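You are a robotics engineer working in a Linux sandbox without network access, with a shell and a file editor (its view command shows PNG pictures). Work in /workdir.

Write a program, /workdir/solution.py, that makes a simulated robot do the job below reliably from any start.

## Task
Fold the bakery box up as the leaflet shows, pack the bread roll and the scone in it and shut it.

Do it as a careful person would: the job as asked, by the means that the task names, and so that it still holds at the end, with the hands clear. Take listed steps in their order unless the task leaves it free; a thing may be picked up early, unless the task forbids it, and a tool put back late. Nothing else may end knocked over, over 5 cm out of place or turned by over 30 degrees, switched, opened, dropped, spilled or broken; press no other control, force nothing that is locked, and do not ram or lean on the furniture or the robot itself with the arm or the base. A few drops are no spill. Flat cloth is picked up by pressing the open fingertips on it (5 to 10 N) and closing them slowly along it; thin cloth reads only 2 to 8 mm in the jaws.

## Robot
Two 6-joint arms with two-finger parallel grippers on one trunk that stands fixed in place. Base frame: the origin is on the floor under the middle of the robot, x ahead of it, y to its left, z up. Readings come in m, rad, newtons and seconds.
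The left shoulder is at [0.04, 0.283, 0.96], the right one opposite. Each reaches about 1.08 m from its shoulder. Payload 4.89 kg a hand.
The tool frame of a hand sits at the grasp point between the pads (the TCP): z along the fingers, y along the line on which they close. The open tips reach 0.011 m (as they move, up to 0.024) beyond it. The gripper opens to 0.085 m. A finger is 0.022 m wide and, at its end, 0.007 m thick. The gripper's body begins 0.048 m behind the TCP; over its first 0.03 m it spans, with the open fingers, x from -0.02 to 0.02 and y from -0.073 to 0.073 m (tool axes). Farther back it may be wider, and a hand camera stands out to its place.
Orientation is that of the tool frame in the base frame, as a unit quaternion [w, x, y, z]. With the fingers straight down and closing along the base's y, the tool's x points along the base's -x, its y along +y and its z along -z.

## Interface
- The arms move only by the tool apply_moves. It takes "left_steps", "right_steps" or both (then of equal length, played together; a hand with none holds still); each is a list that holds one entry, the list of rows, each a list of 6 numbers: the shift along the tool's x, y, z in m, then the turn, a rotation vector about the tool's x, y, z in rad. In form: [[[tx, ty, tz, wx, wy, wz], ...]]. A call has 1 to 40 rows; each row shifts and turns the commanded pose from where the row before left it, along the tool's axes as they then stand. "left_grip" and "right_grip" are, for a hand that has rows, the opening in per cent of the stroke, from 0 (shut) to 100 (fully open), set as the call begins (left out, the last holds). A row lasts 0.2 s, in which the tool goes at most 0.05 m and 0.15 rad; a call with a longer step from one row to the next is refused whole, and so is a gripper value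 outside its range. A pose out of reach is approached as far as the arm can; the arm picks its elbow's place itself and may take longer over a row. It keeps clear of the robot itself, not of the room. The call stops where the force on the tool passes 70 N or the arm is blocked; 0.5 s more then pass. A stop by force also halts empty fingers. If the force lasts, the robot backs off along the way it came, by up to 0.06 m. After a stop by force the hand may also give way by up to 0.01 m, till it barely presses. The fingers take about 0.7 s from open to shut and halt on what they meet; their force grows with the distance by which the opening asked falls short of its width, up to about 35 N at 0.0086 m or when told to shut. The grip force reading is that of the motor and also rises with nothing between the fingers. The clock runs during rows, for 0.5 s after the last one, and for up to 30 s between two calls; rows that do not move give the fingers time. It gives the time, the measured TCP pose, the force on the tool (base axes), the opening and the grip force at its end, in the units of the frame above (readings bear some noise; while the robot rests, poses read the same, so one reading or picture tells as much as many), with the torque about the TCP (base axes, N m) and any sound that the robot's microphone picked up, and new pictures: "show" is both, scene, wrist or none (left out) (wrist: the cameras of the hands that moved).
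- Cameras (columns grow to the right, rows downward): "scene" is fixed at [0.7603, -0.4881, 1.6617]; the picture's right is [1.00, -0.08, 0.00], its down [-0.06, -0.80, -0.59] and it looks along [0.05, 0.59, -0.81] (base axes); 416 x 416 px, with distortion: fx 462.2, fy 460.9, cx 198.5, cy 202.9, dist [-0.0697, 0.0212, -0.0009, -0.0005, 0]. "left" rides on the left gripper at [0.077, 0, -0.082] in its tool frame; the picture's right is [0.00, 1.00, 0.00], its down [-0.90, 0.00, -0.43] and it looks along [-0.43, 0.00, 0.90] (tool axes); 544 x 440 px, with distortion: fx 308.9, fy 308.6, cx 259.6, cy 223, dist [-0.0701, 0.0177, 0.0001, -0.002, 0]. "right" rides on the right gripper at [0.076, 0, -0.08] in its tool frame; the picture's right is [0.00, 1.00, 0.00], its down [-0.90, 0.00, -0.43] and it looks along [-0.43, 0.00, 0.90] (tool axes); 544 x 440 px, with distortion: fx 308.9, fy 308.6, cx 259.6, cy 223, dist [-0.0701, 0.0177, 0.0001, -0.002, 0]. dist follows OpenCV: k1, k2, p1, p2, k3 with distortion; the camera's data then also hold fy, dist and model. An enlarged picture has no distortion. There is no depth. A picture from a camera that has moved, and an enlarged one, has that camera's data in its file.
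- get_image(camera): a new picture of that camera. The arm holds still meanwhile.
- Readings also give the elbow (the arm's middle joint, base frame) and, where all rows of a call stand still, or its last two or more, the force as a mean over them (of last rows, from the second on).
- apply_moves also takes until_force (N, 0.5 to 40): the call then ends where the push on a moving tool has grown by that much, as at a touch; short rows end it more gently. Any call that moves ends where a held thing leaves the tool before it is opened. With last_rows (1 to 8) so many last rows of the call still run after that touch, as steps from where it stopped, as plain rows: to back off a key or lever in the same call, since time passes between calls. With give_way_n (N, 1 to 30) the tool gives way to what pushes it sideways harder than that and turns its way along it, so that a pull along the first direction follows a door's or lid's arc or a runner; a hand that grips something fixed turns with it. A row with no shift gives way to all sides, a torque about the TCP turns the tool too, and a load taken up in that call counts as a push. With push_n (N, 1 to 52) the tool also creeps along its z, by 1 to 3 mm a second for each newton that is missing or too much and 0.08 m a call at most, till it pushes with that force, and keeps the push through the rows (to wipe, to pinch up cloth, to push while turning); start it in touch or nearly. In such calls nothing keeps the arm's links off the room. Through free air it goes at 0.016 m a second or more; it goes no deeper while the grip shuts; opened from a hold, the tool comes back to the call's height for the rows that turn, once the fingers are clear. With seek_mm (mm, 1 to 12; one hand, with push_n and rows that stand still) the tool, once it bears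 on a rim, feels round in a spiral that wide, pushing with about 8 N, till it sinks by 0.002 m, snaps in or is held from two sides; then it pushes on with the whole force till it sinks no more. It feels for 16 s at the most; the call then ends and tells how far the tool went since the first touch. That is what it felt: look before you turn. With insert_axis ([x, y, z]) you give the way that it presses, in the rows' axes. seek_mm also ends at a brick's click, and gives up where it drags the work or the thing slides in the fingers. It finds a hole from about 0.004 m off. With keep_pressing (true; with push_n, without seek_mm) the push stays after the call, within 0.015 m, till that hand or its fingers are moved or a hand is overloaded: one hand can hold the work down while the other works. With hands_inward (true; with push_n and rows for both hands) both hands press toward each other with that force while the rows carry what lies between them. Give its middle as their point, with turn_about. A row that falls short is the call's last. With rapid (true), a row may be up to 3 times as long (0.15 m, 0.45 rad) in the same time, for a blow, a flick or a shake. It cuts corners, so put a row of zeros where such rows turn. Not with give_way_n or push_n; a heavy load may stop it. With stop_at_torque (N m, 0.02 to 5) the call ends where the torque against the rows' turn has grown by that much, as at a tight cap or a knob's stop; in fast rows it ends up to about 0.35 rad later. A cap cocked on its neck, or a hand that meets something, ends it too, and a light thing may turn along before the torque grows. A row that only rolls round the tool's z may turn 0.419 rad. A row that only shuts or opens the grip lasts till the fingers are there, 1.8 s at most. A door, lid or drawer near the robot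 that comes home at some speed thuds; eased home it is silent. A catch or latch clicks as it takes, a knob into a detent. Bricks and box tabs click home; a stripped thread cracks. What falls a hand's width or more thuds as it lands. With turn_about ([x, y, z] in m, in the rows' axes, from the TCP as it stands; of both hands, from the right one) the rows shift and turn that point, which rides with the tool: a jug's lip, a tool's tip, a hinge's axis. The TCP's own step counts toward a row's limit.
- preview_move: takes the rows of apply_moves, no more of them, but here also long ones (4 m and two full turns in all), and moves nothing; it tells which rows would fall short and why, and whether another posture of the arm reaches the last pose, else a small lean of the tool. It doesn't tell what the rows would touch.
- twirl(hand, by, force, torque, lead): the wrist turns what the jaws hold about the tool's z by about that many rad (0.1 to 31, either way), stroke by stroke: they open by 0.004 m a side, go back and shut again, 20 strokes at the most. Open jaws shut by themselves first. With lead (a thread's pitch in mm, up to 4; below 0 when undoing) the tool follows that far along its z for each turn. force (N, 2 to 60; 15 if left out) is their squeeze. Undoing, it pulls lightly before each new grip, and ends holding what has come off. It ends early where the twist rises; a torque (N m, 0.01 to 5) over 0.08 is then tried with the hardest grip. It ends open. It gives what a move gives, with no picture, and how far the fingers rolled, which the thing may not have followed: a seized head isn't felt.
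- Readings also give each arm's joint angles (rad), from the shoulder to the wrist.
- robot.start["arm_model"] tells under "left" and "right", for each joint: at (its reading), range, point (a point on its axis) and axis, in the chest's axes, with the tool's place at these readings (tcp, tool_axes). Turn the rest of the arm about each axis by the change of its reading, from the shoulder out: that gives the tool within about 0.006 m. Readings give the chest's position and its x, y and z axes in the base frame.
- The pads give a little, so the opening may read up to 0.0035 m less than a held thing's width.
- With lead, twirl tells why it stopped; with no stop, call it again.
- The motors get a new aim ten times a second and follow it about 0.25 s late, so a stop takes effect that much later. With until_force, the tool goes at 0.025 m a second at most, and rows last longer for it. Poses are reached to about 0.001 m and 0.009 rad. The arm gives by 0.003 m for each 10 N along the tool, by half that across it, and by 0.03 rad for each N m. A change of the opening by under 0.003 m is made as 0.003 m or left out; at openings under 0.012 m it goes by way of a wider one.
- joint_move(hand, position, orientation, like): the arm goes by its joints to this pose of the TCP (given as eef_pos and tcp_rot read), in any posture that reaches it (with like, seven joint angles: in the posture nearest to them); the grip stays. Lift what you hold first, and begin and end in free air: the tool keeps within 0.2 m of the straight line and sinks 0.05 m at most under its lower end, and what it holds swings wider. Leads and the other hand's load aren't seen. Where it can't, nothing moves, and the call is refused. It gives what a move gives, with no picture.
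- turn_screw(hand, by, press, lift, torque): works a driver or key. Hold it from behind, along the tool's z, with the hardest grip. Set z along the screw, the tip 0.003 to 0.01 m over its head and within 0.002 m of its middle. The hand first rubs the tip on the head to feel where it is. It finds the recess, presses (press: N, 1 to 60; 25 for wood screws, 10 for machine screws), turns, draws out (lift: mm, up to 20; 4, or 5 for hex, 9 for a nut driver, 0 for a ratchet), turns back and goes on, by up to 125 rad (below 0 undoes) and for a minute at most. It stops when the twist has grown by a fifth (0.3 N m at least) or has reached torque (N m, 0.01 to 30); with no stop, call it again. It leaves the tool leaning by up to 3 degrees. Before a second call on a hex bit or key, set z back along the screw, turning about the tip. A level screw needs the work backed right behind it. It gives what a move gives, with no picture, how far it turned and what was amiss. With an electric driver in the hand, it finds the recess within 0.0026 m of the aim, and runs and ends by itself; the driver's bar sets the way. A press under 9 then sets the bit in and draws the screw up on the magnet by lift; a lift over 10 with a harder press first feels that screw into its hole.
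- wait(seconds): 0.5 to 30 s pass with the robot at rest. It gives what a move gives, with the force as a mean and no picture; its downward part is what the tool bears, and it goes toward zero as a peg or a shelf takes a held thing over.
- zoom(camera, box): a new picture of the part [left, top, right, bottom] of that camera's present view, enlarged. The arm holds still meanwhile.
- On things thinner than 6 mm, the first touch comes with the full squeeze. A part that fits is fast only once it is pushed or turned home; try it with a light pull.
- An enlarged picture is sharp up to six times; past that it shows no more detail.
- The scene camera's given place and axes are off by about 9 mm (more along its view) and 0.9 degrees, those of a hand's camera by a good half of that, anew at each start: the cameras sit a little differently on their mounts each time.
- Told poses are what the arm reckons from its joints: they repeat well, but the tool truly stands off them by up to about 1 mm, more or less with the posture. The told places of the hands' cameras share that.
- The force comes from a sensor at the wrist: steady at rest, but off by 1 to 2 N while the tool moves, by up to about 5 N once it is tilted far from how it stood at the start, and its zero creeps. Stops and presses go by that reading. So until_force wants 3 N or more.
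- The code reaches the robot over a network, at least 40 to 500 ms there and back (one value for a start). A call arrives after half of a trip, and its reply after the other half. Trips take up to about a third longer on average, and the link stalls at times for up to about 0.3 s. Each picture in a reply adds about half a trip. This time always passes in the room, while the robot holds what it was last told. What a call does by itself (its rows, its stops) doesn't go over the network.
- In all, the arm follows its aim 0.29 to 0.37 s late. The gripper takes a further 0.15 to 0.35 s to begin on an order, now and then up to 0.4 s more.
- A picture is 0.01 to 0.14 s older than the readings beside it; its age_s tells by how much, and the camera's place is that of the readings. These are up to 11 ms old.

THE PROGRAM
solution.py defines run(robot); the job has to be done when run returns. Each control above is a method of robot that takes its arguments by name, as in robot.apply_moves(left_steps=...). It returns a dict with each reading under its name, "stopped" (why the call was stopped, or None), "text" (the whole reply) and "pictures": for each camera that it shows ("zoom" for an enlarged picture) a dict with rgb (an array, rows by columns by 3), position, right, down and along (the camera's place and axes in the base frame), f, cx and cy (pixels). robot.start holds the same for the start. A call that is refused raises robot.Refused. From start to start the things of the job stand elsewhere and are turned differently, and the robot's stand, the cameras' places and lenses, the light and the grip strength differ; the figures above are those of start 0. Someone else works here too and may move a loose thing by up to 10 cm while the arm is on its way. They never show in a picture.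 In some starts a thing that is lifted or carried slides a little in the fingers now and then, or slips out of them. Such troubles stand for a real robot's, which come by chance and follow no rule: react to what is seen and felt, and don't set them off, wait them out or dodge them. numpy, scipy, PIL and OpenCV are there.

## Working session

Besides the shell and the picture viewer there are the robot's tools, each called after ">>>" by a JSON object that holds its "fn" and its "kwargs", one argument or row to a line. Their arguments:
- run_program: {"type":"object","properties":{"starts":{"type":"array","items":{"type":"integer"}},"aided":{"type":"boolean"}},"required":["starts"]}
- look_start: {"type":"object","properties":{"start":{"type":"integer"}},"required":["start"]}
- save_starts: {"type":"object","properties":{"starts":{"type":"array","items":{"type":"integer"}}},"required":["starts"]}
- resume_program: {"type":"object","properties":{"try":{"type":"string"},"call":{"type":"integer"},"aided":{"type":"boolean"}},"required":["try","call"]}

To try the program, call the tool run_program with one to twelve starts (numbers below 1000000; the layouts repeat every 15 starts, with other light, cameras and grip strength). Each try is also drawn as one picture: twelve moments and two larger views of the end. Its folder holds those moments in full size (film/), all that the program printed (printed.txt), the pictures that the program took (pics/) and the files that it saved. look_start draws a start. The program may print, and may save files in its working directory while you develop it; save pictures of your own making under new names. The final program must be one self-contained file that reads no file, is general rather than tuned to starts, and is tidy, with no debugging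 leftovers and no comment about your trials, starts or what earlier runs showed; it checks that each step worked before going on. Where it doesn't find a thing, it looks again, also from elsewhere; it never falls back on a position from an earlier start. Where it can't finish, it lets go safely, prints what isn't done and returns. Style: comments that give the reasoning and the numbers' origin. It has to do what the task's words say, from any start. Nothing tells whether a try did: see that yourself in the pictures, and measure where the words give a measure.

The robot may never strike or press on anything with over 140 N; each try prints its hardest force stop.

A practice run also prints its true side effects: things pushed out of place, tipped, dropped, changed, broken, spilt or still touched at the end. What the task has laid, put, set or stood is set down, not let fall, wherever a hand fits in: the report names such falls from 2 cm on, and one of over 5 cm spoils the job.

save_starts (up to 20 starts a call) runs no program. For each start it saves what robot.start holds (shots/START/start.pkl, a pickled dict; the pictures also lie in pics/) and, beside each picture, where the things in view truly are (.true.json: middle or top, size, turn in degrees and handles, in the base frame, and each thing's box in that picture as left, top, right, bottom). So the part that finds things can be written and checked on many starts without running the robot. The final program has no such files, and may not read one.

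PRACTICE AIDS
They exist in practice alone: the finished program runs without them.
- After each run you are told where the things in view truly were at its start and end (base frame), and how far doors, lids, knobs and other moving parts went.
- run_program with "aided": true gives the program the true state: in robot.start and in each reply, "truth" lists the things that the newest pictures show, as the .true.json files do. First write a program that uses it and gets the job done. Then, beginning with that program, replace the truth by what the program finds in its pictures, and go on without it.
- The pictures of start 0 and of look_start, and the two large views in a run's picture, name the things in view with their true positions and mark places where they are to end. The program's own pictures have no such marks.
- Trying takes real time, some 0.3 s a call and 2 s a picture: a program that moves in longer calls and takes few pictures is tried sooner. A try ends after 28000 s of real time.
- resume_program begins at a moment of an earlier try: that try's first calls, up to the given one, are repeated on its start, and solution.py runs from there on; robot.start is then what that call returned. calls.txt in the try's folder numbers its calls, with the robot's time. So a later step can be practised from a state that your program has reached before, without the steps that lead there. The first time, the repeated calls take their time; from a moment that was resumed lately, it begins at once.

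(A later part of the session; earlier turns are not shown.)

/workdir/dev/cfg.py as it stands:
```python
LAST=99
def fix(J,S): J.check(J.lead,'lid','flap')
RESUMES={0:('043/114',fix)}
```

```bash
cd /workdir && ls && cat mk.sh && wc -l src/*.py
```

```text
dev
mk.sh
pics
runs
shots
solution.py
src
start0
tools
#!/bin/bash
# ./mk.sh        -> development build (with hooks);  ./mk.sh final -> the plain program
cd /workdir
if [ "$1" = final ]; then cat src/[a-f]_*.py > solution.py; else
cat src/[a-e]_*.py > solution.py
J=$(cat src/[a-d]_*.py | wc -l); H=$(wc -l < solution.py)
echo "JOB_LINE, HOOK_LINE = $J, $H" >> solution.py
sed -e '/^exec(open(.\/workdir\/dev\/cfg.py/{r dev/cfg.py
d}' -e '/^exec(open(.\/workdir\/dev\/over.py/{r dev/over.py
d}' dev/hooks.py >> solution.py; fi
python3 -c "import solution" && echo built
  182 src/a_geometry.py
  181 src/b_robot.py
  313 src/c_vision.py
  212 src/d_poses.py
  773 src/e_job.py
   10 src/f_run.py
 1671 total
```

```bash
cd /workdir && cat src/a_geometry.py src/b_robot.py
```

```text
"""Fold the bakery box, pack the bread roll and the scone in it and shut it.

Lengths are in mm and angles in degrees. The box frame has its origin on the
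table under the middle of the box's floor, X to the box's right, Y toward the
lid and Z up. A hand is LEFT or RIGHT, which is also the sign of X on its side,
so that one routine serves both sides.

Flat card can't be pinched off a table, so the blank is drawn to the table's
front edge, where a finger gets under it. A crease keeps only about 0.6 of the
angle at which it is held, so each panel is bent well past square and held
there for some seconds before the next one is started.
"""
from collections import Counter
from functools import partial

import cv2
import numpy as np
from scipy.optimize import least_squares
from scipy.spatial.distance import cdist
from scipy.spatial.transform import Rotation

LEFT, RIGHT = -1, 1
NAME = {LEFT: 'left', RIGHT: 'right'}
DEG = np.pi / 180
X, Y, Z = np.eye(3)


class Trouble(Exception):
    """The job can't go on; the text says why."""


# ---------------------------------------------------------------- rigid motions

def unit(v):
    return np.asarray(v, float) / np.linalg.norm(v)


def pose(p=(0, 0, 0), R=np.eye(3)):
    T = np.eye(4)
    T[:3, :3], T[:3, 3] = R, p
    return T


def rot(axis, angle):
    return cv2.Rodrigues(unit(axis) * angle * DEG)[0]


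def hinge(point, axis, angle):
    R = rot(axis, angle)
    return pose(point - R @ point, R)


def flat_pose(x, y, z, yaw):
    return pose((x, y, z), rot(Z, yaw))


def yaw_of(T):
    return np.arctan2(T[1, 0], T[0, 0]) / DEG


def inv(T):
    return pose(-T[:3, :3].T @ T[:3, 3], T[:3, :3].T)


def carry(T, points):
    return np.asarray(points, float) @ T[:3, :3].T + T[:3, 3]


def shift(T, x=0, y=0, z=0):
    return pose((x, y, z)) @ T


def back_off(T, distance):
    """The tool pose T, drawn back along its fingers."""
    return T @ pose((0, 0, -distance))


def axes(z, x):
    """The rotation with this z axis and its x axis as near to x as may be."""
    z = unit(z)
    x = unit(x - z * np.dot(x, z))
    return np.stack([x, np.cross(z, x), z], 1)


def turn_between(A, B):
    return Rotation.from_matrix(A[:3, :3].T @ B[:3, :3]).as_rotvec()


def blend(A, B, t):
    return pose(A[:3, 3] * (1 - t) + B[:3, 3] * t, A[:3, :3] @ cv2.Rodrigues(turn_between(A, B) * t)[0])


def gap(A, B):
    """Distance and angle between two poses."""
    return np.linalg.norm(A[:3, 3] - B[:3, 3]), np.linalg.norm(turn_between(A, B)) / DEG


# -------------------------------------------------------------------- the blank

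CARD = 1.5      # thickness of the card
WALL = 54       # height of the walls
LID_Y = 105.1   # crease between back wall and lid, on the flat blank
FLAP_Y = 204.9  # crease between lid and tuck flap
INNER_X = 139.5  # crease where a side's inner wall begins


def blank_panels():
    """Name -> (parent, point on the crease, its direction, outline), traced
    from a picture of the flat blank. Parents come before their children; the
    panels that exist on both sides are named (kind, side)."""
    def whole(half):
        return half + [(-x, y) for x, y in half[::-1]]

    panels = {
        'floor': (None, None, None, whole([(80.7, -51), (80.7, 51)])),
        'front': ('floor', -51 * Y, -X, whole([(0.1, -94), (7.8, -97.2), (11, -105), (78.4, -105), (78.4, -51)])),
        'back': ('floor', 51 * Y, X, whole([(78.4, 51), (78.4, LID_Y)])),
        'lid': ('back', LID_Y * Y, X, whole([(72.6, LID_Y), (72.6, FLAP_Y)])),
        'flap': ('lid', FLAP_Y * Y, X, whole([(68, FLAP_Y), (68, 232.7), (65.5, 242.7), (58, 250), (48, 252.7)]))}
    ear = [(78.4, 53.3), (121, 53.3), (125, 57), (125, 87.7), (100, 102), (78.4, 103.3)]
    for side in (LEFT, RIGHT):
        for kind, parent, outline in (
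                ('front ear', 'front', [(x, -y) for x, y in ear]),
                ('back ear', 'back', ear),
                ('outer', 'floor', [(80.7, -52), (134.7, -52), (134.7, 52), (80.7, 52)]),
                ('top', ('outer', side), [(134.7, -49), (INNER_X, -49), (INNER_X, 49), (134.7, 49)]),
                ('inner', ('top', side), [(INNER_X, -48.7), (191.3, -45.8), (191.3, 45.8), (INNER_X, 48.7)]),
                ('wing', 'lid', [(72.6, 106.5), (81, 108.6), (88, 112), (95.7, 118), (106, 129.7), (118, 148.5),
                                 (118, 183.3), (72.6, 199)])):
            panels[kind, side] = (parent, side * outline[0][0] * X, -side * Y, [(side * x, y) for x, y in outline])
    return panels


PANELS = blank_panels()
OUTLINE = {name: np.c_[panel[3], np.zeros(len(panel[3]))] for name, panel in PANELS.items()}


def folded(angles):
    """Where each panel's flat coordinates lie in the box frame (z = 0 is the
    middle of the card, the outer face is below), for these crease angles."""
    place = {'floor': pose(CARD / 2 * Z)}
    for name, (parent, point, axis, _) in PANELS.items():
        if parent:
            place[name] = place[parent] @ hinge(point, axis, angles.get(name, 0))
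    return place


def side_angles(side, outer, roll):
    """A side wall stood up by `outer`, its inner wall rolled over by `roll`."""
    return {('outer', side): outer, ('top', side): roll / 2, ('inner', side): roll / 2}


# ------------------------------------------------------------------ the fingers

def tip_length(opening):
    """How far the tips reach beyond the TCP; the fingers swing on an arc."""
    return np.interp(opening, [0, 17, 34, 51, 68, 85], [24.2, 24.6, 23.4, 21, 17.2, 11.1])


def tip(point, R, opening=0, at=(0, 0, 0)):
    """Tool pose that puts the spot `at` of the fingertips' plane on `point`."""
    return pose(point - R @ (at + tip_length(opening) * Z), R)


def lean(side, body, camera=-Y):
    """Tool axes with the gripper's body lying toward `body` from the tips and
    its camera toward `camera`; both are given for the right side."""
    mirror = np.array([side, 1, 1])
    return axes(-mirror * body, mirror * camera)


def touch(panel, spot, R, opening=0, fingers=(-1, 1), clear=0):
    """Tool pose whose fingertip meets the outer face of a panel, over the flat
    point `spot`. A tip is 22 x 7 mm and thickens to 13 mm from 6 mm up."""
    corners = np.array([(a * x, f * (opening / 2 + y), z) for f in fingers for a in (-1, 1)
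                        for x, y, z in ((11, 0, 0), (11, 7, 0), (7, 13, -6))])
    middle = np.mean(fingers) * (opening / 2 + 3.5) * Y
    depth = ((corners - middle) @ R.T @ panel[:3, 2]).max()
    return tip(carry(panel, [*spot, -CARD / 2 - depth - clear]), R, opening, middle)


DOWN = lean(RIGHT, Z)  # fingers down, closing along X, camera on the side away from the lid


# --------------------------------------------------------------------- the arms

class Arm:
    """Kinematics of one arm, to judge poses before they are asked for."""
    JOINTS = [0, 1, 3, 4, 5, 6]  # the readings' third joint is fixed

    def __init__(self, start, hand):
        model, chest = start['arm_model'][NAME[hand]], np.array(start['chest position'])
        self.home, self.range = (np.array(model[key])[self.JOINTS] for key in ('at', 'range'))
        self.points = (np.array(model['point'])[self.JOINTS] + chest) * 1000
        self.axes = np.array([unit(axis) for axis in np.array(model['axis'])[self.JOINTS]])
        self.tool = pose((model['tcp'] + chest) * 1000, axes(model['tool_axes'][2], np.array(model['tool_axes'][0])))

    def forward(self, q):
        """The tool's pose, and the joints' places and axes, at the angles q."""
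        M, points, directions = np.eye(4), [], []
        for point, axis, angle in zip(self.points, self.axes, q - self.home):
            M = M @ hinge(point, axis, angle / DEG)
            points.append(carry(M, point))
            directions.append(M[:3, :3] @ axis)
        return M @ self.tool, np.array(points), np.array(directions)

    def solve(self, T):
        """Joint angles for a tool pose in the arm's starting posture, and what
        is missed (mm, with a turn counted at a lever of 300 mm)."""
        q = self.home.copy()
        for _ in range(40):
            now, points, directions = self.forward(q)
            miss = np.r_[T[:3, 3] - now[:3, 3], 300 * now[:3, :3] @ turn_between(now, T)]
            if np.linalg.norm(miss) < 0.2:
                break
            J = np.r_[np.cross(directions, now[:3, 3] - points).T, 300 * directions.T]
            step = J.T @ np.linalg.solve(J @ J.T + 100 * np.eye(6), miss)
            q += step * min(1, 0.5 / np.abs(step).max())
            q[:5] = np.clip(q[:5], *self.range[:5].T)
            q[5] = (q[5] + np.pi) % (2 * np.pi) - np.pi
        return q, np.linalg.norm(miss)

    def strain(self, T, walls=()):
        """0 for a comfortable pose, about 1 for one on the verge of failing:
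        the elbow nearly straight or folded, the wrist near its end or its
        singular posture, or the forearm near the trunk or a wall."""
        q, miss = self.solve(T)
        if miss > 1:
            return 10
        points = self.forward(q)[1][2:]
        # The robot keeps its wrists about 70 mm from the part of its trunk at x < 160, z < 780.
        trunk = np.hypot(np.maximum(points[:, 0] - 160, 0), np.maximum(points[:, 2] - 780, 0)).min()
        # The links and their housings reach 45 mm from the joints.
        room = min((offset - (points @ normal).max() - 45 for normal, offset in walls), default=np.inf)
        # At an elbow bend of 159 degrees the wrist meets the shoulder.
        over = [(40 - q[2] / DEG) / 25, (q[2] / DEG - 149) / 9, (abs(q[5]) / DEG - 155) / 18,
                (0.55 - abs(np.sin(q[4]))) / 0.3, (110 - trunk) / 45, (60 - room) / 45]
        return np.sum(np.maximum(over, 0) ** 2)


class Hands:
    """Moves the hands through poses given in `frame` (the box's pose in the
    base frame) and keeps track of what they were last told."""

    def __init__(self, robot):
        self.robot = robot
        self.reading = robot.start
        self.arm = {hand: Arm(robot.start, hand) for hand in NAME}
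        self.frame = np.eye(4)
        self.told = {hand: self.measured(hand) for hand in NAME}
        self.clicks = 0

    def note(self, reply):
        if 'left_eef_pos' in reply:
            self.reading = reply
        self.clicks += 'click' in str(reply.get('heard'))
        return reply

    def measured(self, hand):
        w, x, y, z = self.reading[NAME[hand] + '_tcp_rot']
        return pose(np.array(self.reading[NAME[hand] + '_eef_pos']) * 1000,
                    Rotation.from_quat([x, y, z, w]).as_matrix())

    def at(self, hand):
        return inv(self.frame) @ self.measured(hand)

    def aim(self, hand):
        return inv(self.frame) @ self.told[hand]

    def force(self, hand):
        key = NAME[hand] + '_mean force'
        return self.frame[:3, :3].T @ self.reading.get(key, self.reading[NAME[hand] + '_contact_force'])

    def opening(self, hand):
        return self.reading[NAME[hand] + '_gripper_width'] * 1000

    def squeeze(self, hand):
        return self.reading[NAME[hand] + '_finger_force']

    def wait(self, seconds):
        self.note(self.robot.wait(seconds=seconds))

    def rows(self, paths, step, turn):
        """The hands' paths, cut into rows of at most `step` and `turn` that
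        pass the waypoints together."""
        rows = {hand: [self.told[hand]] for hand in paths}
        for i in range(max(map(len, paths.values()))):
            legs = {hand: (rows[hand][-1], path[min(i, len(path) - 1)]) for hand, path in paths.items()}
            count = int(max(np.max(np.divide(gap(*leg), (step, turn))) for leg in legs.values()) + 0.999) or 1
            for hand, leg in legs.items():
                rows[hand] += [blend(*leg, (k + 1) / count) for k in range(count)]
        return {hand: poses[1:] for hand, poses in rows.items()}

    def together(self, paths, step=40, turn=7.5, grips=None, rest=0, until=None, carrying=False):
        """Play {hand: poses}, then stand still for `rest` rows. Returns False
        where the move ends early, at a touch of `until` N or because what is
        being carried is lost."""
        paths = {hand: [self.frame @ T for T in path] for hand, path in paths.items()}
        rows = {hand: poses + poses[-1:] * rest for hand, poses in self.rows(paths, step, turn).items()}
        hitches = 0
        while any(rows.values()):
            call = {'until_force': until} if until else {}
            for hand, poses in rows.items():
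                steps = [inv(A) @ B for A, B in zip([self.told[hand]] + poses, poses[:40])]
                call[NAME[hand] + '_steps'] = [[[*map(float, S[:3, 3] / 1000), *map(float, turn_between(np.eye(4), S))]
                                                for S in steps]]
                if grips and hand in grips:
                    call[NAME[hand] + '_grip'] = float(np.clip(grips[hand] / 0.85, 0, 100))
                self.told[hand] = poses[:40][-1]
            stopped, grips = self.note(self.robot.apply_moves(**call))['stopped'], None
            if not stopped:
                rows = {hand: poses[40:] for hand, poses in rows.items()}
                continue
            # A stop sets both hands' aims to where they stand.
            meant, self.told = self.told, {hand: self.measured(hand) for hand in NAME}
            let_go = 'left the tool' in stopped
            if (let_go and carrying) or (until and 'as much as was asked' in stopped):
                return False
            hitches += 1
            if not let_go or hitches > 3:
                raise Trouble(stopped)
            # Card that leaves the fingertips stops the call as well. That is meant to
            # happen, so go on from there, with the other hand pressing as before.
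            done = int(stopped.split('row ')[1].split()[0]) - 1
            rows = self.rows({hand: rows[hand][done:] if hand in rows else [meant[hand]] for hand in NAME},
                             step + 1, turn + 0.5)
        for hand in paths:
            distance, angle = gap(self.measured(hand), self.told[hand])
            if distance > 3 + np.linalg.norm(self.force(hand)) / 2 or angle > 10:
                self.told[hand] = self.measured(hand)  # an arm that falls short takes its aim with it
            if distance > 25 or angle > 10:
                raise Trouble(f'the {NAME[hand]} hand falls {distance:.0f} mm short of a pose')
        return True

    def go(self, hand, *path, grip=None, **how):
        return self.together({hand: path}, grips=None if grip is None else {hand: grip}, **how)

    def grip(self, hand, opening, **how):
        return self.go(hand, self.aim(hand), grip=opening, rest=5, **how)

    def rise(self, hand, height):
        if self.aim(hand)[2, 3] < height - 1:
            self.go(hand, shift(self.aim(hand), z=height - self.aim(hand)[2, 3]))

    def travel(self, hand, goal, **how):
        """Straight through free air. The tool turns as it would if the joints
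        went evenly, so that the wrist never has to pass its end."""
        arm, start = self.arm[hand], self.aim(hand)
        q0 = np.array(self.reading[NAME[hand] + '_joint angles'])[Arm.JOINTS]
        q1, miss = arm.solve(self.frame @ goal)
        if miss > 1:
            raise Trouble(f'a pose is out of the {NAME[hand]} arm\'s reach')
        count = int(np.abs(q1 - q0)[3:].max() / 0.5) + 1
        path = [pose(blend(start, goal, t)[:3, 3], self.frame[:3, :3].T @ arm.forward(q0 + (q1 - q0) * t)[0][:3, :3])
                for t in np.arange(1, count) / count]
        return self.go(hand, *path, goal, **how)

    def reach(self, hand, goal, height, **how):
        """Up to `height`, across and down to the goal."""
        self.rise(hand, height)
        self.travel(hand, shift(goal, z=max(0, height - goal[2, 3])), **how)
        if goal[2, 3] < height:
            self.go(hand, goal)
```

```bash
cd /workdir && cat src/c_vision.py src/d_poses.py
```

```text
# ----------------------------------------------------------------------- seeing

CAMERA = pose((77, 0, -82), axes((-0.43, 0, 0.9), Y))  # a hand's camera in its tool frame, as specified


def eye(target, distance, heading, slant):
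    """Tool pose whose camera sees `target` from `distance`, along a line that is
    `slant` off the vertical toward `heading`. The fingers hide the lower third
    of the picture, so the target is put 8 degrees above its middle."""
    sight = rot(Z, heading) @ rot(Y, -slant) @ -Z
    return pose(target - distance * sight, rot(Z, heading) @ rot(Y, -slant - 8) @ axes(-Z, Y)) @ inv(CAMERA)


class View:
    """A picture from a hand's camera. Colours are taken as logs of ratios, so
    that the light's strength drops out and its cast only shifts them. In
    `warm` (red/blue) card and floor lie about 0.45 below the table's wood; in
    `red` (red/green) a baked crust lies above everything else."""

    def __init__(self, picture, opening, mount):
        self.told = pose(np.array(picture['position']) * 1000, axes(picture['along'], np.array(picture['right'])))
        self.mount = mount
        self.K = np.array([[picture['f'], 0, picture['cx']], [0, picture['fy'], picture['cy']], [0, 0, 1]])
        self.dist = np.array(picture['dist'], float)
        r, g, b = cv2.split(np.log(cv2.GaussianBlur(picture['rgb'].astype(np.float32), (0, 0), 0.7) + 4))
        self.warm, self.red, self.light = r - b, r - g, (r + g + b) / 3
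        self.tone = cv2.merge([self.light, self.warm])
        fingers, end = np.zeros(r.shape, np.uint8), tip_length(opening)
        for side in (-1, 1):
            inner, outer = side * opening / 2, side * (opening / 2 + 13)
            for part in ([(x, y, z) for x in (-11, 11) for y in (inner, outer) for z in (end, end - 40)],
                         [(x, y, end - z) for x in (-20, 20) for y, z in ((inner, 38), (outer, 34), (inner / 2, 62),
                                                                          (side * 70, 48), (side * 70, 62))]):
                corners = self.pixels(carry(inv(CAMERA @ mount), part))
                cv2.fillConvexPoly(fingers, cv2.convexHull(corners.astype(np.int32)), 1)
        fingers[-10:] = 1  # the palm
        # The mount's error shifts the fingers by up to 25 pixels, but they are far darker than the rest.
        away = cv2.distanceTransform(1 - fingers, cv2.DIST_L2, 3)
        dark = (away < 28) & (self.light < np.percentile(self.light, 75) - 0.9)
        self.seen = cv2.erode(np.float32((away > 5) & ~dark), np.ones((7, 7)), borderValue=0)
        warm = self.warm[(self.seen > 0) & (self.light > 3.5)]
        self.wood = np.median(warm[warm > np.percentile(warm, 93) - 0.2])

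    @property
    def camera(self):
        return self.told @ self.mount

    def pixels(self, points):
        """Pixels of points given in the camera's frame."""
        x, y = np.moveaxis(np.clip(points[..., :2] / np.maximum(points[..., 2:], 1), -1.6, 1.6), -1, 0)
        k1, k2, p1, p2, k3 = self.dist
        r2 = x * x + y * y
        gain = 1 + r2 * (k1 + r2 * (k2 + r2 * k3))
        x, y = x * gain + 2 * p1 * x * y + p2 * (r2 + 2 * x * x), y * gain + p1 * (r2 + 2 * y * y) + 2 * p2 * x * y
        return np.stack([self.K[0, 0] * x + self.K[0, 2], self.K[1, 1] * y + self.K[1, 2]], -1)

    def project(self, points):
        return self.pixels(carry(inv(self.camera), points))

    def on_level(self, points, z):
        """Where points appear to lie on the level z."""
        origin = self.camera[:3, 3]
        return origin + (points - origin) * (z - origin[2]) / (points[..., 2:] - origin[2])

    def is_card(self):
        """+1 where it's paler than wood, -1 on wood, 0 where nothing is seen."""
        return np.clip((self.wood - 0.22 - self.warm) / 0.1, -1, 1) * self.seen


def sample(image, pixels):
    values = cv2.remap(image, np.float32(pixels).reshape(len(pixels), -1, 2), None, cv2.INTER_LINEAR)
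    return values.reshape(pixels.shape[:-1] + image.shape[2:])


def level_grid(centre, half, cell):
    """Points of a level square, as rows of rising y and columns of rising x."""
    steps = np.arange(-round(half / cell), round(half / cell) + 1) * cell
    x, y = np.meshgrid(steps, steps)
    return np.stack([x, y, 0 * x], -1) + centre


def search_card(views, angles, guess, reach, turns):
    """Coarse search, within `reach` of the pose `guess` and for these turns of
    it, for card just inside the box's silhouette and wood just outside it.
    Returns a score (1 for a whole silhouette) and the pose."""
    cell, half = 4, 320
    centre, place = guess[:3, 3], folded(angles)
    maps = [sample(view.is_card(), view.project(level_grid(centre, half + reach, cell))) for view in views]
    best = (-1, guess)
    for turn in turns:
        box, score = guess @ pose(R=rot(Z, turn)), 0
        for view, seen in zip(views, maps):
            mask = np.zeros((2 * half // cell + 1,) * 2, np.float32)
            for name, outline in OUTLINE.items():
                corners = view.on_level(carry(box @ place[name], outline), centre[2]) - centre
                cv2.fillPoly(mask, [np.int32((corners[:, :2] + half) / cell * 8)], 1, shift=3)
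            band = mask - cv2.GaussianBlur(mask, (0, 0), 12 / cell)
            score = score + cv2.matchTemplate(seen, band / np.abs(band).sum(), cv2.TM_CCORR) / len(views)
        _, peak, _, at = cv2.minMaxLoc(score)
        if peak > best[0]:
            best = (peak, shift(box, *(np.array(at) - round(reach / cell)) * cell))
    return best


def rim_points(spacing=5):
    """Per panel: points along its outline, the outline's direction there, and
    whether they lie on the crease that it hangs by."""
    points = {}
    for name, outline in OUTLINE.items():
        rows = []
        for a, b in zip(outline, np.roll(outline, -1, 0)):
            count = int(np.linalg.norm(b - a) / spacing)
            rows += [(a + (b - a) * (k + 0.5) / count, unit(b - a)) for k in range(count)]
        spots, along = np.array(rows).transpose(1, 0, 2)
        parent, point, axis, _ = PANELS[name]
        on_crease = np.linalg.norm(np.cross(spots - point, axis), axis=1) < 0.1 if parent else np.zeros(len(spots), bool)
        points[name] = spots, along, on_crease
    return points


RIM = rim_points()


def rim(box, angles, ahead=0):
    place = folded(angles)
    return np.concatenate([carry(box @ place[name], spots + ahead * along) for name, (spots, along, _) in RIM.items()])


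def panel_map():
    """The flat blank as a picture of panel numbers, a pixel to the mm, with its origin at (260, 260)."""
    numbers = np.zeros((520, 520), np.uint8)
    for number, outline in enumerate(OUTLINE.values(), 1):
        cv2.fillPoly(numbers, [np.int32((outline[:, :2] + 260) * 8)], number, shift=3)
    return numbers


PANEL_MAP = panel_map()


def contour(view, box, angles):
    """The rim points at which the view has card in front of something farther
    off, or a sharp crease: their numbers, their pixels, the edge's normals in
    the picture, and their weights, which add up to the length drawn."""
    points, ahead, origin = rim(box, angles), rim(box, angles, 1), view.camera[:3, 3]
    across = np.cross(points - origin, ahead - points)
    across *= 2.5 / np.linalg.norm(across, axis=1, keepdims=True)
    rays = np.stack([points, points - across, points + across]) - origin
    first = np.full(rays.shape[:2], np.inf)
    for number, place in enumerate(folded(angles).values(), 1):
        flat = inv(box @ place)
        start, ways = carry(flat, origin), rays @ flat[:3, :3].T
        shares = np.clip(-start[2] / (ways[..., 2] + 1e-9), 0, 9)
        x, y = np.moveaxis(np.int32(np.clip(start[:2] + shares[..., None] * ways[..., :2] + 260.5, 0, 519)), -1, 0)
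        first = np.where((PANEL_MAP[y, x] == number) & (shares > 0), np.minimum(first, shares), first)
    beyond = (first - 1) * np.linalg.norm(rays[0], axis=1)
    pixels = view.project(points)
    normals = (view.project(ahead) - pixels)[:, ::-1] * (1, -1)
    length = np.linalg.norm(normals, axis=1)
    crease = np.concatenate([on_crease & (angles.get(name, 0) > 35) for name, (_, _, on_crease) in RIM.items()])
    # An edge that points at the camera says nothing.
    index = np.flatnonzero((beyond[0] > -3) & (crease | (beyond[1:].max(0) > 10)) & (length > 0.25 * length.mean())
                           & (sample(view.seen, pixels) > 0.99))
    pixels = pixels[index]
    weights = 1 / np.exp(-cdist(pixels, pixels, 'sqeuclidean') / 24).sum(1)
    return index, pixels, normals[index] / length[index, None], weights


def contrast(view, pixels, normals, offsets):
    """The change of lightness and warmth between successive offsets along the normals."""
    probes = pixels[..., None, :] + np.asarray(offsets)[:, None] * normals[:, None]
    return np.linalg.norm(np.diff(sample(view.tone, probes), axis=-2), axis=-1)


def evidence(view, pixels, normals, weights):
    """Points for the contour where the picture has an edge (0.1 is grain, 0.25 a
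    clear edge), less points where it has none."""
    strength = np.clip((contrast(view, pixels, normals, (-2, 0, 2)).sum(-1) - 0.1) / 0.15, 0, 1)
    return ((strength - 0.4) * sample(view.seen, pixels)) @ weights


def find_steps(view, pixels, normals, span):
    """Along each normal, how far off the edge lies, and whether there is one."""
    offsets = np.arange(-span - 2, span + 2.1, 0.5)
    change = contrast(view, pixels, normals, offsets)
    offsets = offsets[1:] - 0.25
    change *= sample(view.seen, pixels[:, None] + offsets[:, None] * normals[:, None]) > 0.99
    step = cv2.blur(change, (5, 1)) * 5
    best = (np.sqrt(step) * (1 - 0.3 * (offsets / span) ** 2) * (np.abs(offsets) < span)).argmax(1)
    weight = change ** 2 * (np.abs(offsets - offsets[best, None]) < 2.1) + 1e-12
    return weight @ offsets / weight.sum(1), step[np.arange(len(best)), best] > 0.13


WIDE_SPANS = (16, 9, 5, 3, 2)  # pixels searched round after round, from a start that may be 15 mm off


def fit(views, model, scales, spans=WIDE_SPANS[2:]):
    """Adjust the parameters of `model`, which gives (box pose, crease angles)
    and may set the cameras' mounts, till the contour lies on the pictures'
    edges. The parameters start at 0 and are expected within about `scales`."""
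    x = np.zeros(len(scales))
    for span in spans:
        matches = []
        for view in views:
            index, pixels, normals, _ = contour(view, *model(x))
            if len(index):
                offsets, found = find_steps(view, pixels, normals, span)
                matches.append((view, index[found], normals[found], (pixels + offsets[:, None] * normals)[found]))

        def misses(x):
            points = rim(*model(x))
            off = [((view.project(points[index]) - edge) * normals).sum(1) for view, index, normals, edge in matches]
            # Points that were matched with some other edge are to count little.
            return np.concatenate([x / scales] + [miss / (1 + (4 * miss / span) ** 2) ** 0.4 for miss in off])

        x = least_squares(misses, x, x_scale=scales, max_nfev=10).x
    return model(x)


def support(view, box, angles):
    index, *edges = contour(view, box, angles)
    return evidence(view, *edges) if len(index) else 0


def read_box(view, box, angles, moved=()):
    """The box's pose and crease angles, from a view and what they are expected to
    be, and the share of the contour that the picture then bears out. The creases
    in `moved` may stand at any angle, the others within some degrees."""
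    index, _, normals, weights = contour(view, box, angles)
    if len(index) < 20:
        return box, angles, 0
    points, moves = rim(np.eye(4), angles)[index], level_grid(0, 30, 3).reshape(-1, 1, 3)
    turned = [box @ pose(R=rot(Z, turn)) for turn in np.arange(-9, 9.1, 1.5)]
    scores = np.array([evidence(view, view.project(carry(T, points) + moves), normals, weights) for T in turned])
    turn, move = np.unravel_index(scores.argmax(), scores.shape)
    box, expected, angles = shift(turned[turn], *moves[move, 0]), angles, dict(angles)
    free = [name for name in PANELS if name in angles]
    for _ in range(2):
        for name in [name for name in free if name in moved]:
            angles[name] = max(np.r_[angles[name], -30:120:2.5], key=lambda angle: support(
                view, box, {**angles, name: angle}) - min(abs(angle - expected[name]), 30) / 15)
        box, angles = fit([view], lambda x, box=box, angles=angles: (
            box @ flat_pose(x[0], x[1], 0, x[2]), {name: angles[name] + turn for name, turn in zip(free, x[3:])}),
            np.array([5, 5, 2] + [3] * len(free)))
    return box, angles, support(view, box, angles) / max(contour(view, box, angles)[3].sum(), 50) + 0.4


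def find_edge(view, centre):
    """The table's edge that faces the robot, near `centre` on its top, as a
    pose with X along it to the right and Y into the table; None if too little
    of it shows. The camera has to be over the table, lest it see the apron."""
    grid = level_grid(centre, 450, 3)
    pixels = view.project(grid)
    seen = cv2.erode(sample(view.seen, pixels), np.ones((7, 7))) > 0.99
    slope = np.stack(np.gradient(cv2.GaussianBlur(-sample(view.is_card(), pixels), (0, 0), 1))[::-1], -1)
    steep = seen & (np.linalg.norm(slope, axis=2) > 0.2)
    points, slope = grid[steep][:, :2] - centre[:2], slope[steep]
    best = (0, 0, 0)
    for angle in np.arange(-75, 75):  # each step onto wood votes for the lines through it
        normal = rot(Z, angle)[:2, 0]
        votes, bounds = np.histogram(points @ normal, np.arange(-450, 60, 6), weights=slope @ normal)
        best = max(best, (votes.max(), angle, bounds[votes.argmax()] + 3))
    edge = pose(centre, rot(Z, best[1] - 90)) @ pose(best[2] * Y)
    along = np.arange(-450, 450, 4.0)
    for span in (8, 3):
        line = carry(edge, along[:, None] * X)
        pixels = view.project(line)
        across = view.project(line + edge[:3, 1]) - pixels
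        scale = np.linalg.norm(across, axis=1)
        offsets, found = find_steps(view, pixels, across / scale[:, None], span)
        if found.sum() < 30:
            return None
        offsets = (offsets / scale)[found]
        line_fit = least_squares(lambda p: p[0] + p[1] * along[found] / 300 - offsets, [0, 0], loss='cauchy')
        edge = edge @ flat_pose(0, line_fit.x[0], 0, line_fit.x[1] / 300 / DEG)
    return edge if np.sum(np.abs(line_fit.fun) < 1.5) >= 30 else None


def table_ends(views, edge):
    """How far the wood is seen to reach to the left and right along the edge."""
    along = np.arange(-1200, 1200, 10.0)
    strip = carry(edge, np.stack(np.broadcast_arrays(along[:, None], np.arange(20, 200, 10.0), 0), -1))
    wood = np.max([(sample(view.is_card(), view.project(strip)) < -0.5).mean(1) for view in views], 0)
    reached = np.r_[0, along[wood > 0.5]]
    return reached.min(), reached.max()


def find_pastries(view, centre, reach):
    """The round patches of crust within `reach` of `centre`, best first, as they
    appear on that point's level. The pastries are 50 to 60 mm across, and about
    0.2 redder than what lies round them; the wood's grain makes 0.1 at the most."""
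    cell = 2
    grid = level_grid(centre, reach + 44, cell)
    pixels = view.project(grid)
    red, seen = sample(view.red, pixels), sample(view.seen, pixels)
    radius = np.linalg.norm(level_grid(0, 44, cell), axis=2)

    def mean(inner, outer):
        ring = np.float32((radius >= inner) & (radius <= outer))
        share = cv2.filter2D(seen, -1, ring / ring.sum(), borderType=cv2.BORDER_CONSTANT)
        return cv2.filter2D(red * seen, -1, ring / ring.sum()) / np.maximum(share, 0.01), share

    (crust, crust_seen), (around, around_seen) = mean(0, 22), mean(31, 40)
    wood = np.median(view.red[view.is_card() < -0.5])
    score = (crust - around) * (crust > wood + 0.03) * (crust_seen > 0.9) * (around_seen > 0.5)
    score[np.linalg.norm(grid - centre, axis=2) > reach] = 0
    found = []
    while score.max() > 0.125:
        place = grid[np.unravel_index(score.argmax(), score.shape)]
        found.append(place)
        score[np.linalg.norm(grid - place, axis=2) < 45] = 0
    return found


# ------------------------------------------------------- where the fingers go
# The leans were chosen with the gripper's outline so that nothing but a
# fingertip meets the card. A negative height is a press: the arm gives by
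# 1 mm for about 2.5 N.

OVERHANG = 22  # while the body is folded, the table's edge lies this far in front of the box's middle
UPRIGHT = {'front': 85, 'back': 83}  # where the walls come to rest after their first bend
EARS = [(kind, side) for kind in ('back ear', 'front ear') for side in NAME]
LID_UP = {'back': 90, 'lid': 0}      # the lid, while it is held

# A shut hand pushes a panel round. Per crease angle: the spot on the panel,
# where the gripper's body lies from there and where its camera does.
PUSHES = {
    'back': [(45, (45, 91), (0.71, 0.48, 0.5), (0, -0.7, 0.7)),
             (65, (45, 93), (0.71, 0.46, 0.52), (0, -0.9, 0.4)),
             (90, (45, 93), (0.68, 0.4, 0.6), -Y),
             (120, (45, 93), (0.62, 0.35, 0.7), -Y),
             (146, (45, 93), (0.66, 0.25, 0.7), -Y)],
    'front': [(0, (40, -90), (0, -0.55, 0.83), X),
              (45, (40, -90), (0.05, -0.55, 0.83), X),
              (90, (45, -93), (0.25, -0.4, 0.88), X),
              (146, (48, -93), (0.45, -0.2, 0.87), X)],
    'front ear': [(0, (108, -66), (0.3, -0.28, 0.91), -Y),
                  (160, (108, -66), (0.35, -0.2, 0.91), -Y)],
    'back ear': [(0, (112, 67), (0.6, -0.15, 0.78), (1, -0.3, 0)),
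                 (90, (110, 65), (0.56, -0.2, 0.8), -Y),
                 (160, (108, 65), (0.42, -0.3, 0.85), -Y)],
    'wing': [(0, (104, 163), (0.8, -0.1, 0.59), -Y),
             (90, (104, 163), (0.8, -0.25, 0.55), -Y),
             (165, (104, 163), (0.6, -0.6, 0.53), -Y)]}


def rocked(angle):
    """The blank, tipped forward over the table's edge."""
    return hinge(-OVERHANG * Y, X, angle)


def push(hand, kind, angle, others={}, rock=0, clear=0):
    """The shut fingers against a panel that stands at `angle`."""
    keys = np.array([np.hstack(key) for key in PUSHES[kind]])
    key = np.array([np.interp(angle + rock, keys[:, 0], column) for column in keys.T])
    name = kind if kind in PANELS else (kind, hand)
    panel = rocked(rock) @ folded({**others, name: angle})[name]
    return touch(panel, (hand * key[1], key[2]), lean(hand, key[3:6], key[6:9]), clear=clear)


def beside_ear(hand, kind, walls, far):
    """The shut fingers 17 mm off an ear's outer face. Coming from `far` above,
    they keep 30 mm further out at the back, where the lid's wing stands."""
    return shift(push(hand, kind, 0, walls), *((hand * 30 * far, 20) if kind == 'back ear' else (0, -17)))


def tilted(hand, outward=0, forward=0, camera=-Y):
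    """Tool axes that lean to the hand's own side and toward the front wall."""
    return lean(hand, (np.tan(outward * DEG), -np.tan(forward * DEG), 1), camera)


def clamp(hand, height, rock=0):
    """The tips on the floor, one each side of the table's edge, 62 mm apart:
    turning them about the edge rocks the blank."""
    return rocked(rock) @ tip((hand * 20, -10, CARD + height), tilted(hand, 20, camera=-X), 62, -11 * X)


def low_pin(hand, height):
    """The tips, 68 mm apart, holding the floor down from under the back wall's sweep."""
    return tip((0, -3, CARD + height), tilted(hand, 0, 45), 68, 11 * X)


def side_pin(hand, height):
    """The tips, 50 mm apart, holding the floor down beside the front wall's sweep."""
    return tip((hand * 42, 10, CARD + height), tilted(hand, 0, 10), 50, 11 * X)


def straddle(hand, height):
    """The tips, 30 mm apart, holding the box down either side of a side crease."""
    return tip((hand * 78.3, -5, CARD + height), tilted(hand, 0, 5.7), 30, 11 * X)


def under_side(hand, angle, y, outward, forward):
    """The shut fingers under a side panel's front corner, which overhangs the
    table. It rides on their flank, 33 mm above the tips."""
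    return tip((hand * (74.5 + 111.3 * np.cos(angle * DEG)), y, 111.3 * np.sin(angle * DEG) - 33),
               tilted(hand, outward, forward))


def beside_side(hand, y):
    """The shut fingers, nearly upright, just off that corner."""
    return tip((hand * 203, y, -30), tilted(hand, 20, 8))


def behind_side(hand, outer, roll, radius, outward, opening):
    """One fingertip against the inner wall, `radius` from its crease."""
    panel = folded(side_angles(hand, outer, roll))['inner', hand]
    return touch(panel, (hand * (INNER_X + radius), 0), tilted(hand, outward), opening, fingers=(hand,))


def around_side(hand, roll, outward):
    """Pose and opening with one pad on the rolled-over inner wall, 41 mm from
    its crease, and the other 1 mm off the outer wall."""
    spot = carry(folded(side_angles(hand, 90, roll))['inner', hand], (hand * (INNER_X + 41), 0, -CARD / 2))
    opening = (82.45 - hand * spot[0]) / np.cos(outward * DEG)
    return tip(spot, tilted(hand, outward), opening, hand * opening / 2 * Y), opening


def cupping(hand, x, z):
    """The open jaws round a side that has sprung back half way, by the outer fingertip."""
    return tip((hand * x, 0, z), tilted(hand, 40), 85, -hand * 42.5 * Y)


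def on_top(hand, height):
    """The shut fingers on the middle of a side wall's top."""
    return tip((hand * 78, 0, CARD + WALL + height), DOWN)


# The roll is a dome, which slides out of the jaws unless they take it by its foot.
GRIP_HEIGHT = 5
SET_HEIGHT = 13  # with the tips this high, the knuckles just clear the walls
OVER_WALL = 85   # and this high, a pastry passes 20 mm over them
# Places in the box, with the jaws' turn, that keep a pastry off the wings and the flap.
SPOTS = [(-28, 14, 0), (31, -4, 22), (-31, -4, -22), (31, 16, -22), (-31, 16, 22)]


def holding(place, height, turn, forward=0, opening=52):
    """The jaws astride a pastry at `place`, with the tips' lowest corners at
    `height`. A leaning hand goes further over, to bring those corners to the middle."""
    R, low = rot(Z, turn) @ tilted(RIGHT, 0, forward), 11 * np.sin(forward * DEG)
    return tip((*place[:2] - low * R[:2, 0], height + low), R, opening)


def tips_height(T):
    """The `height` of such a pose."""
    return carry(T, tip_length(52) * Z)[2] - 11 * abs(T[2, 0])


def inside(place):
    return abs(place[0]) < 65 and abs(place[1]) < 42


def astride_lid(hand, height, y, outward):
    """The fingers either side of the upright lid, `height` above its crease."""
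    return tip((hand * (25 + outward / 5), 51 + y, CARD / 2 + WALL + height + outward / 12),
               tilted(hand, outward, camera=X))


def astride_flap(hand, lid, flap):
    """The fingers, 6 mm apart, either side of the flap, from its far end."""
    panel = folded({**LID_UP, 'lid': lid, 'flap': flap})['flap']
    return tip(carry(panel, (hand * 25, FLAP_Y + 16, 0)), axes(-panel[:3, 1], hand * X), 6)


def on_rim(hand, height, overlap):
    """The tips, 50 mm apart, on a side wall's top, reaching `overlap` over its outer
    edge. Leaning out by 28 degrees keeps the gripper out of the flap's way."""
    return tip((hand * 81.45, -10, CARD + WALL + height), tilted(hand, 28, camera=X), 50, (overlap - 11) * X)


def before_flap(hand, lid, flap):
    """The side of the shut fingers against the flap's far edge, 18 mm above their tips."""
    edge = carry(folded({**LID_UP, 'lid': lid, 'flap': flap})['flap'], (hand * 20, FLAP_Y + 48, 0))
    return tip(edge - (0, 13, 18), tilted(hand, camera=X))


TUCK_OPENING = 46  # so wide that the back finger stays off the lid while the front one bends the flap


def tucking(hand, forward):
    """Axes of the hand that shuts the lid, and the sign of its front finger."""
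    R = tilted(hand, 0, forward, X)
    return R, -np.sign(R[1, 1])


def wiping(hand, y, z):
    R, front = tucking(hand, 0)
    return tip((hand * 20, y, z), R, TUCK_OPENING, front * (TUCK_OPENING / 2 + 3.5) * Y)


def on_flap(hand, lid, flap):
    """The front finger on the flap's outer face, 27 mm from its crease. Once the
    flap is bent past square, this lean puts the back finger on the lid."""
    R, front = tucking(hand, max(-4, lid - 59))
    panel = folded({**LID_UP, 'lid': lid, 'flap': flap})['flap']
    return touch(panel, (hand * 20, FLAP_Y + 27), R, TUCK_OPENING, fingers=(front,))


def on_lid(hand, lid, inset, forward):
    """The back finger on the lid, `inset` from the flap's crease."""
    R, front = tucking(hand, forward)
    spot = carry(folded({**LID_UP, 'lid': lid})['lid'], (hand * 20, FLAP_Y - inset, -CARD / 2))
    return tip(spot, R, TUCK_OPENING, -front * TUCK_OPENING / 2 * Y)


def body_reach(lead):
    """The poses that ask most of the arms while the body is folded."""
    poses = [(-lead, shift(push(-lead, 'back', 0, rock=45, clear=20), -lead * 90)), (lead, clamp(lead, -5, 45)),
             (lead, shift(push(lead, 'front', 0), 0, -32, -28))]
    for hand in NAME:
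        poses += [(hand, shift(beside_ear(hand, kind, UPRIGHT, True), z=60)) for kind in ('back ear', 'front ear')]
        poses += [(hand, beside_side(hand, -52)), (hand, under_side(hand, 0, -44, 30, 8))]
    return poses + [(-lead, shift(push(-lead, 'front', 62), -lead * 20, -30, 50))]


def lid_reach(packer, lead):
    """The same while one hand packs the box and the hand `lead` shuts it."""
    poses = [(-lead, astride_lid(-lead, 155, 35, 25)), (lead, astride_lid(lead, 155, 35, 0)),
             (lead, astride_flap(lead, -30, 112)), (lead, wiping(lead, 102, 200)),
             (packer, holding(SPOTS[0], 200, 0))]
    for hand in NAME:
        poses += [(hand, shift(push(hand, 'wing', 0, LID_UP, clear=14), hand * 40)),
                  (hand, back_off(push(hand, 'wing', 70, LID_UP), 70))]
    return poses
```

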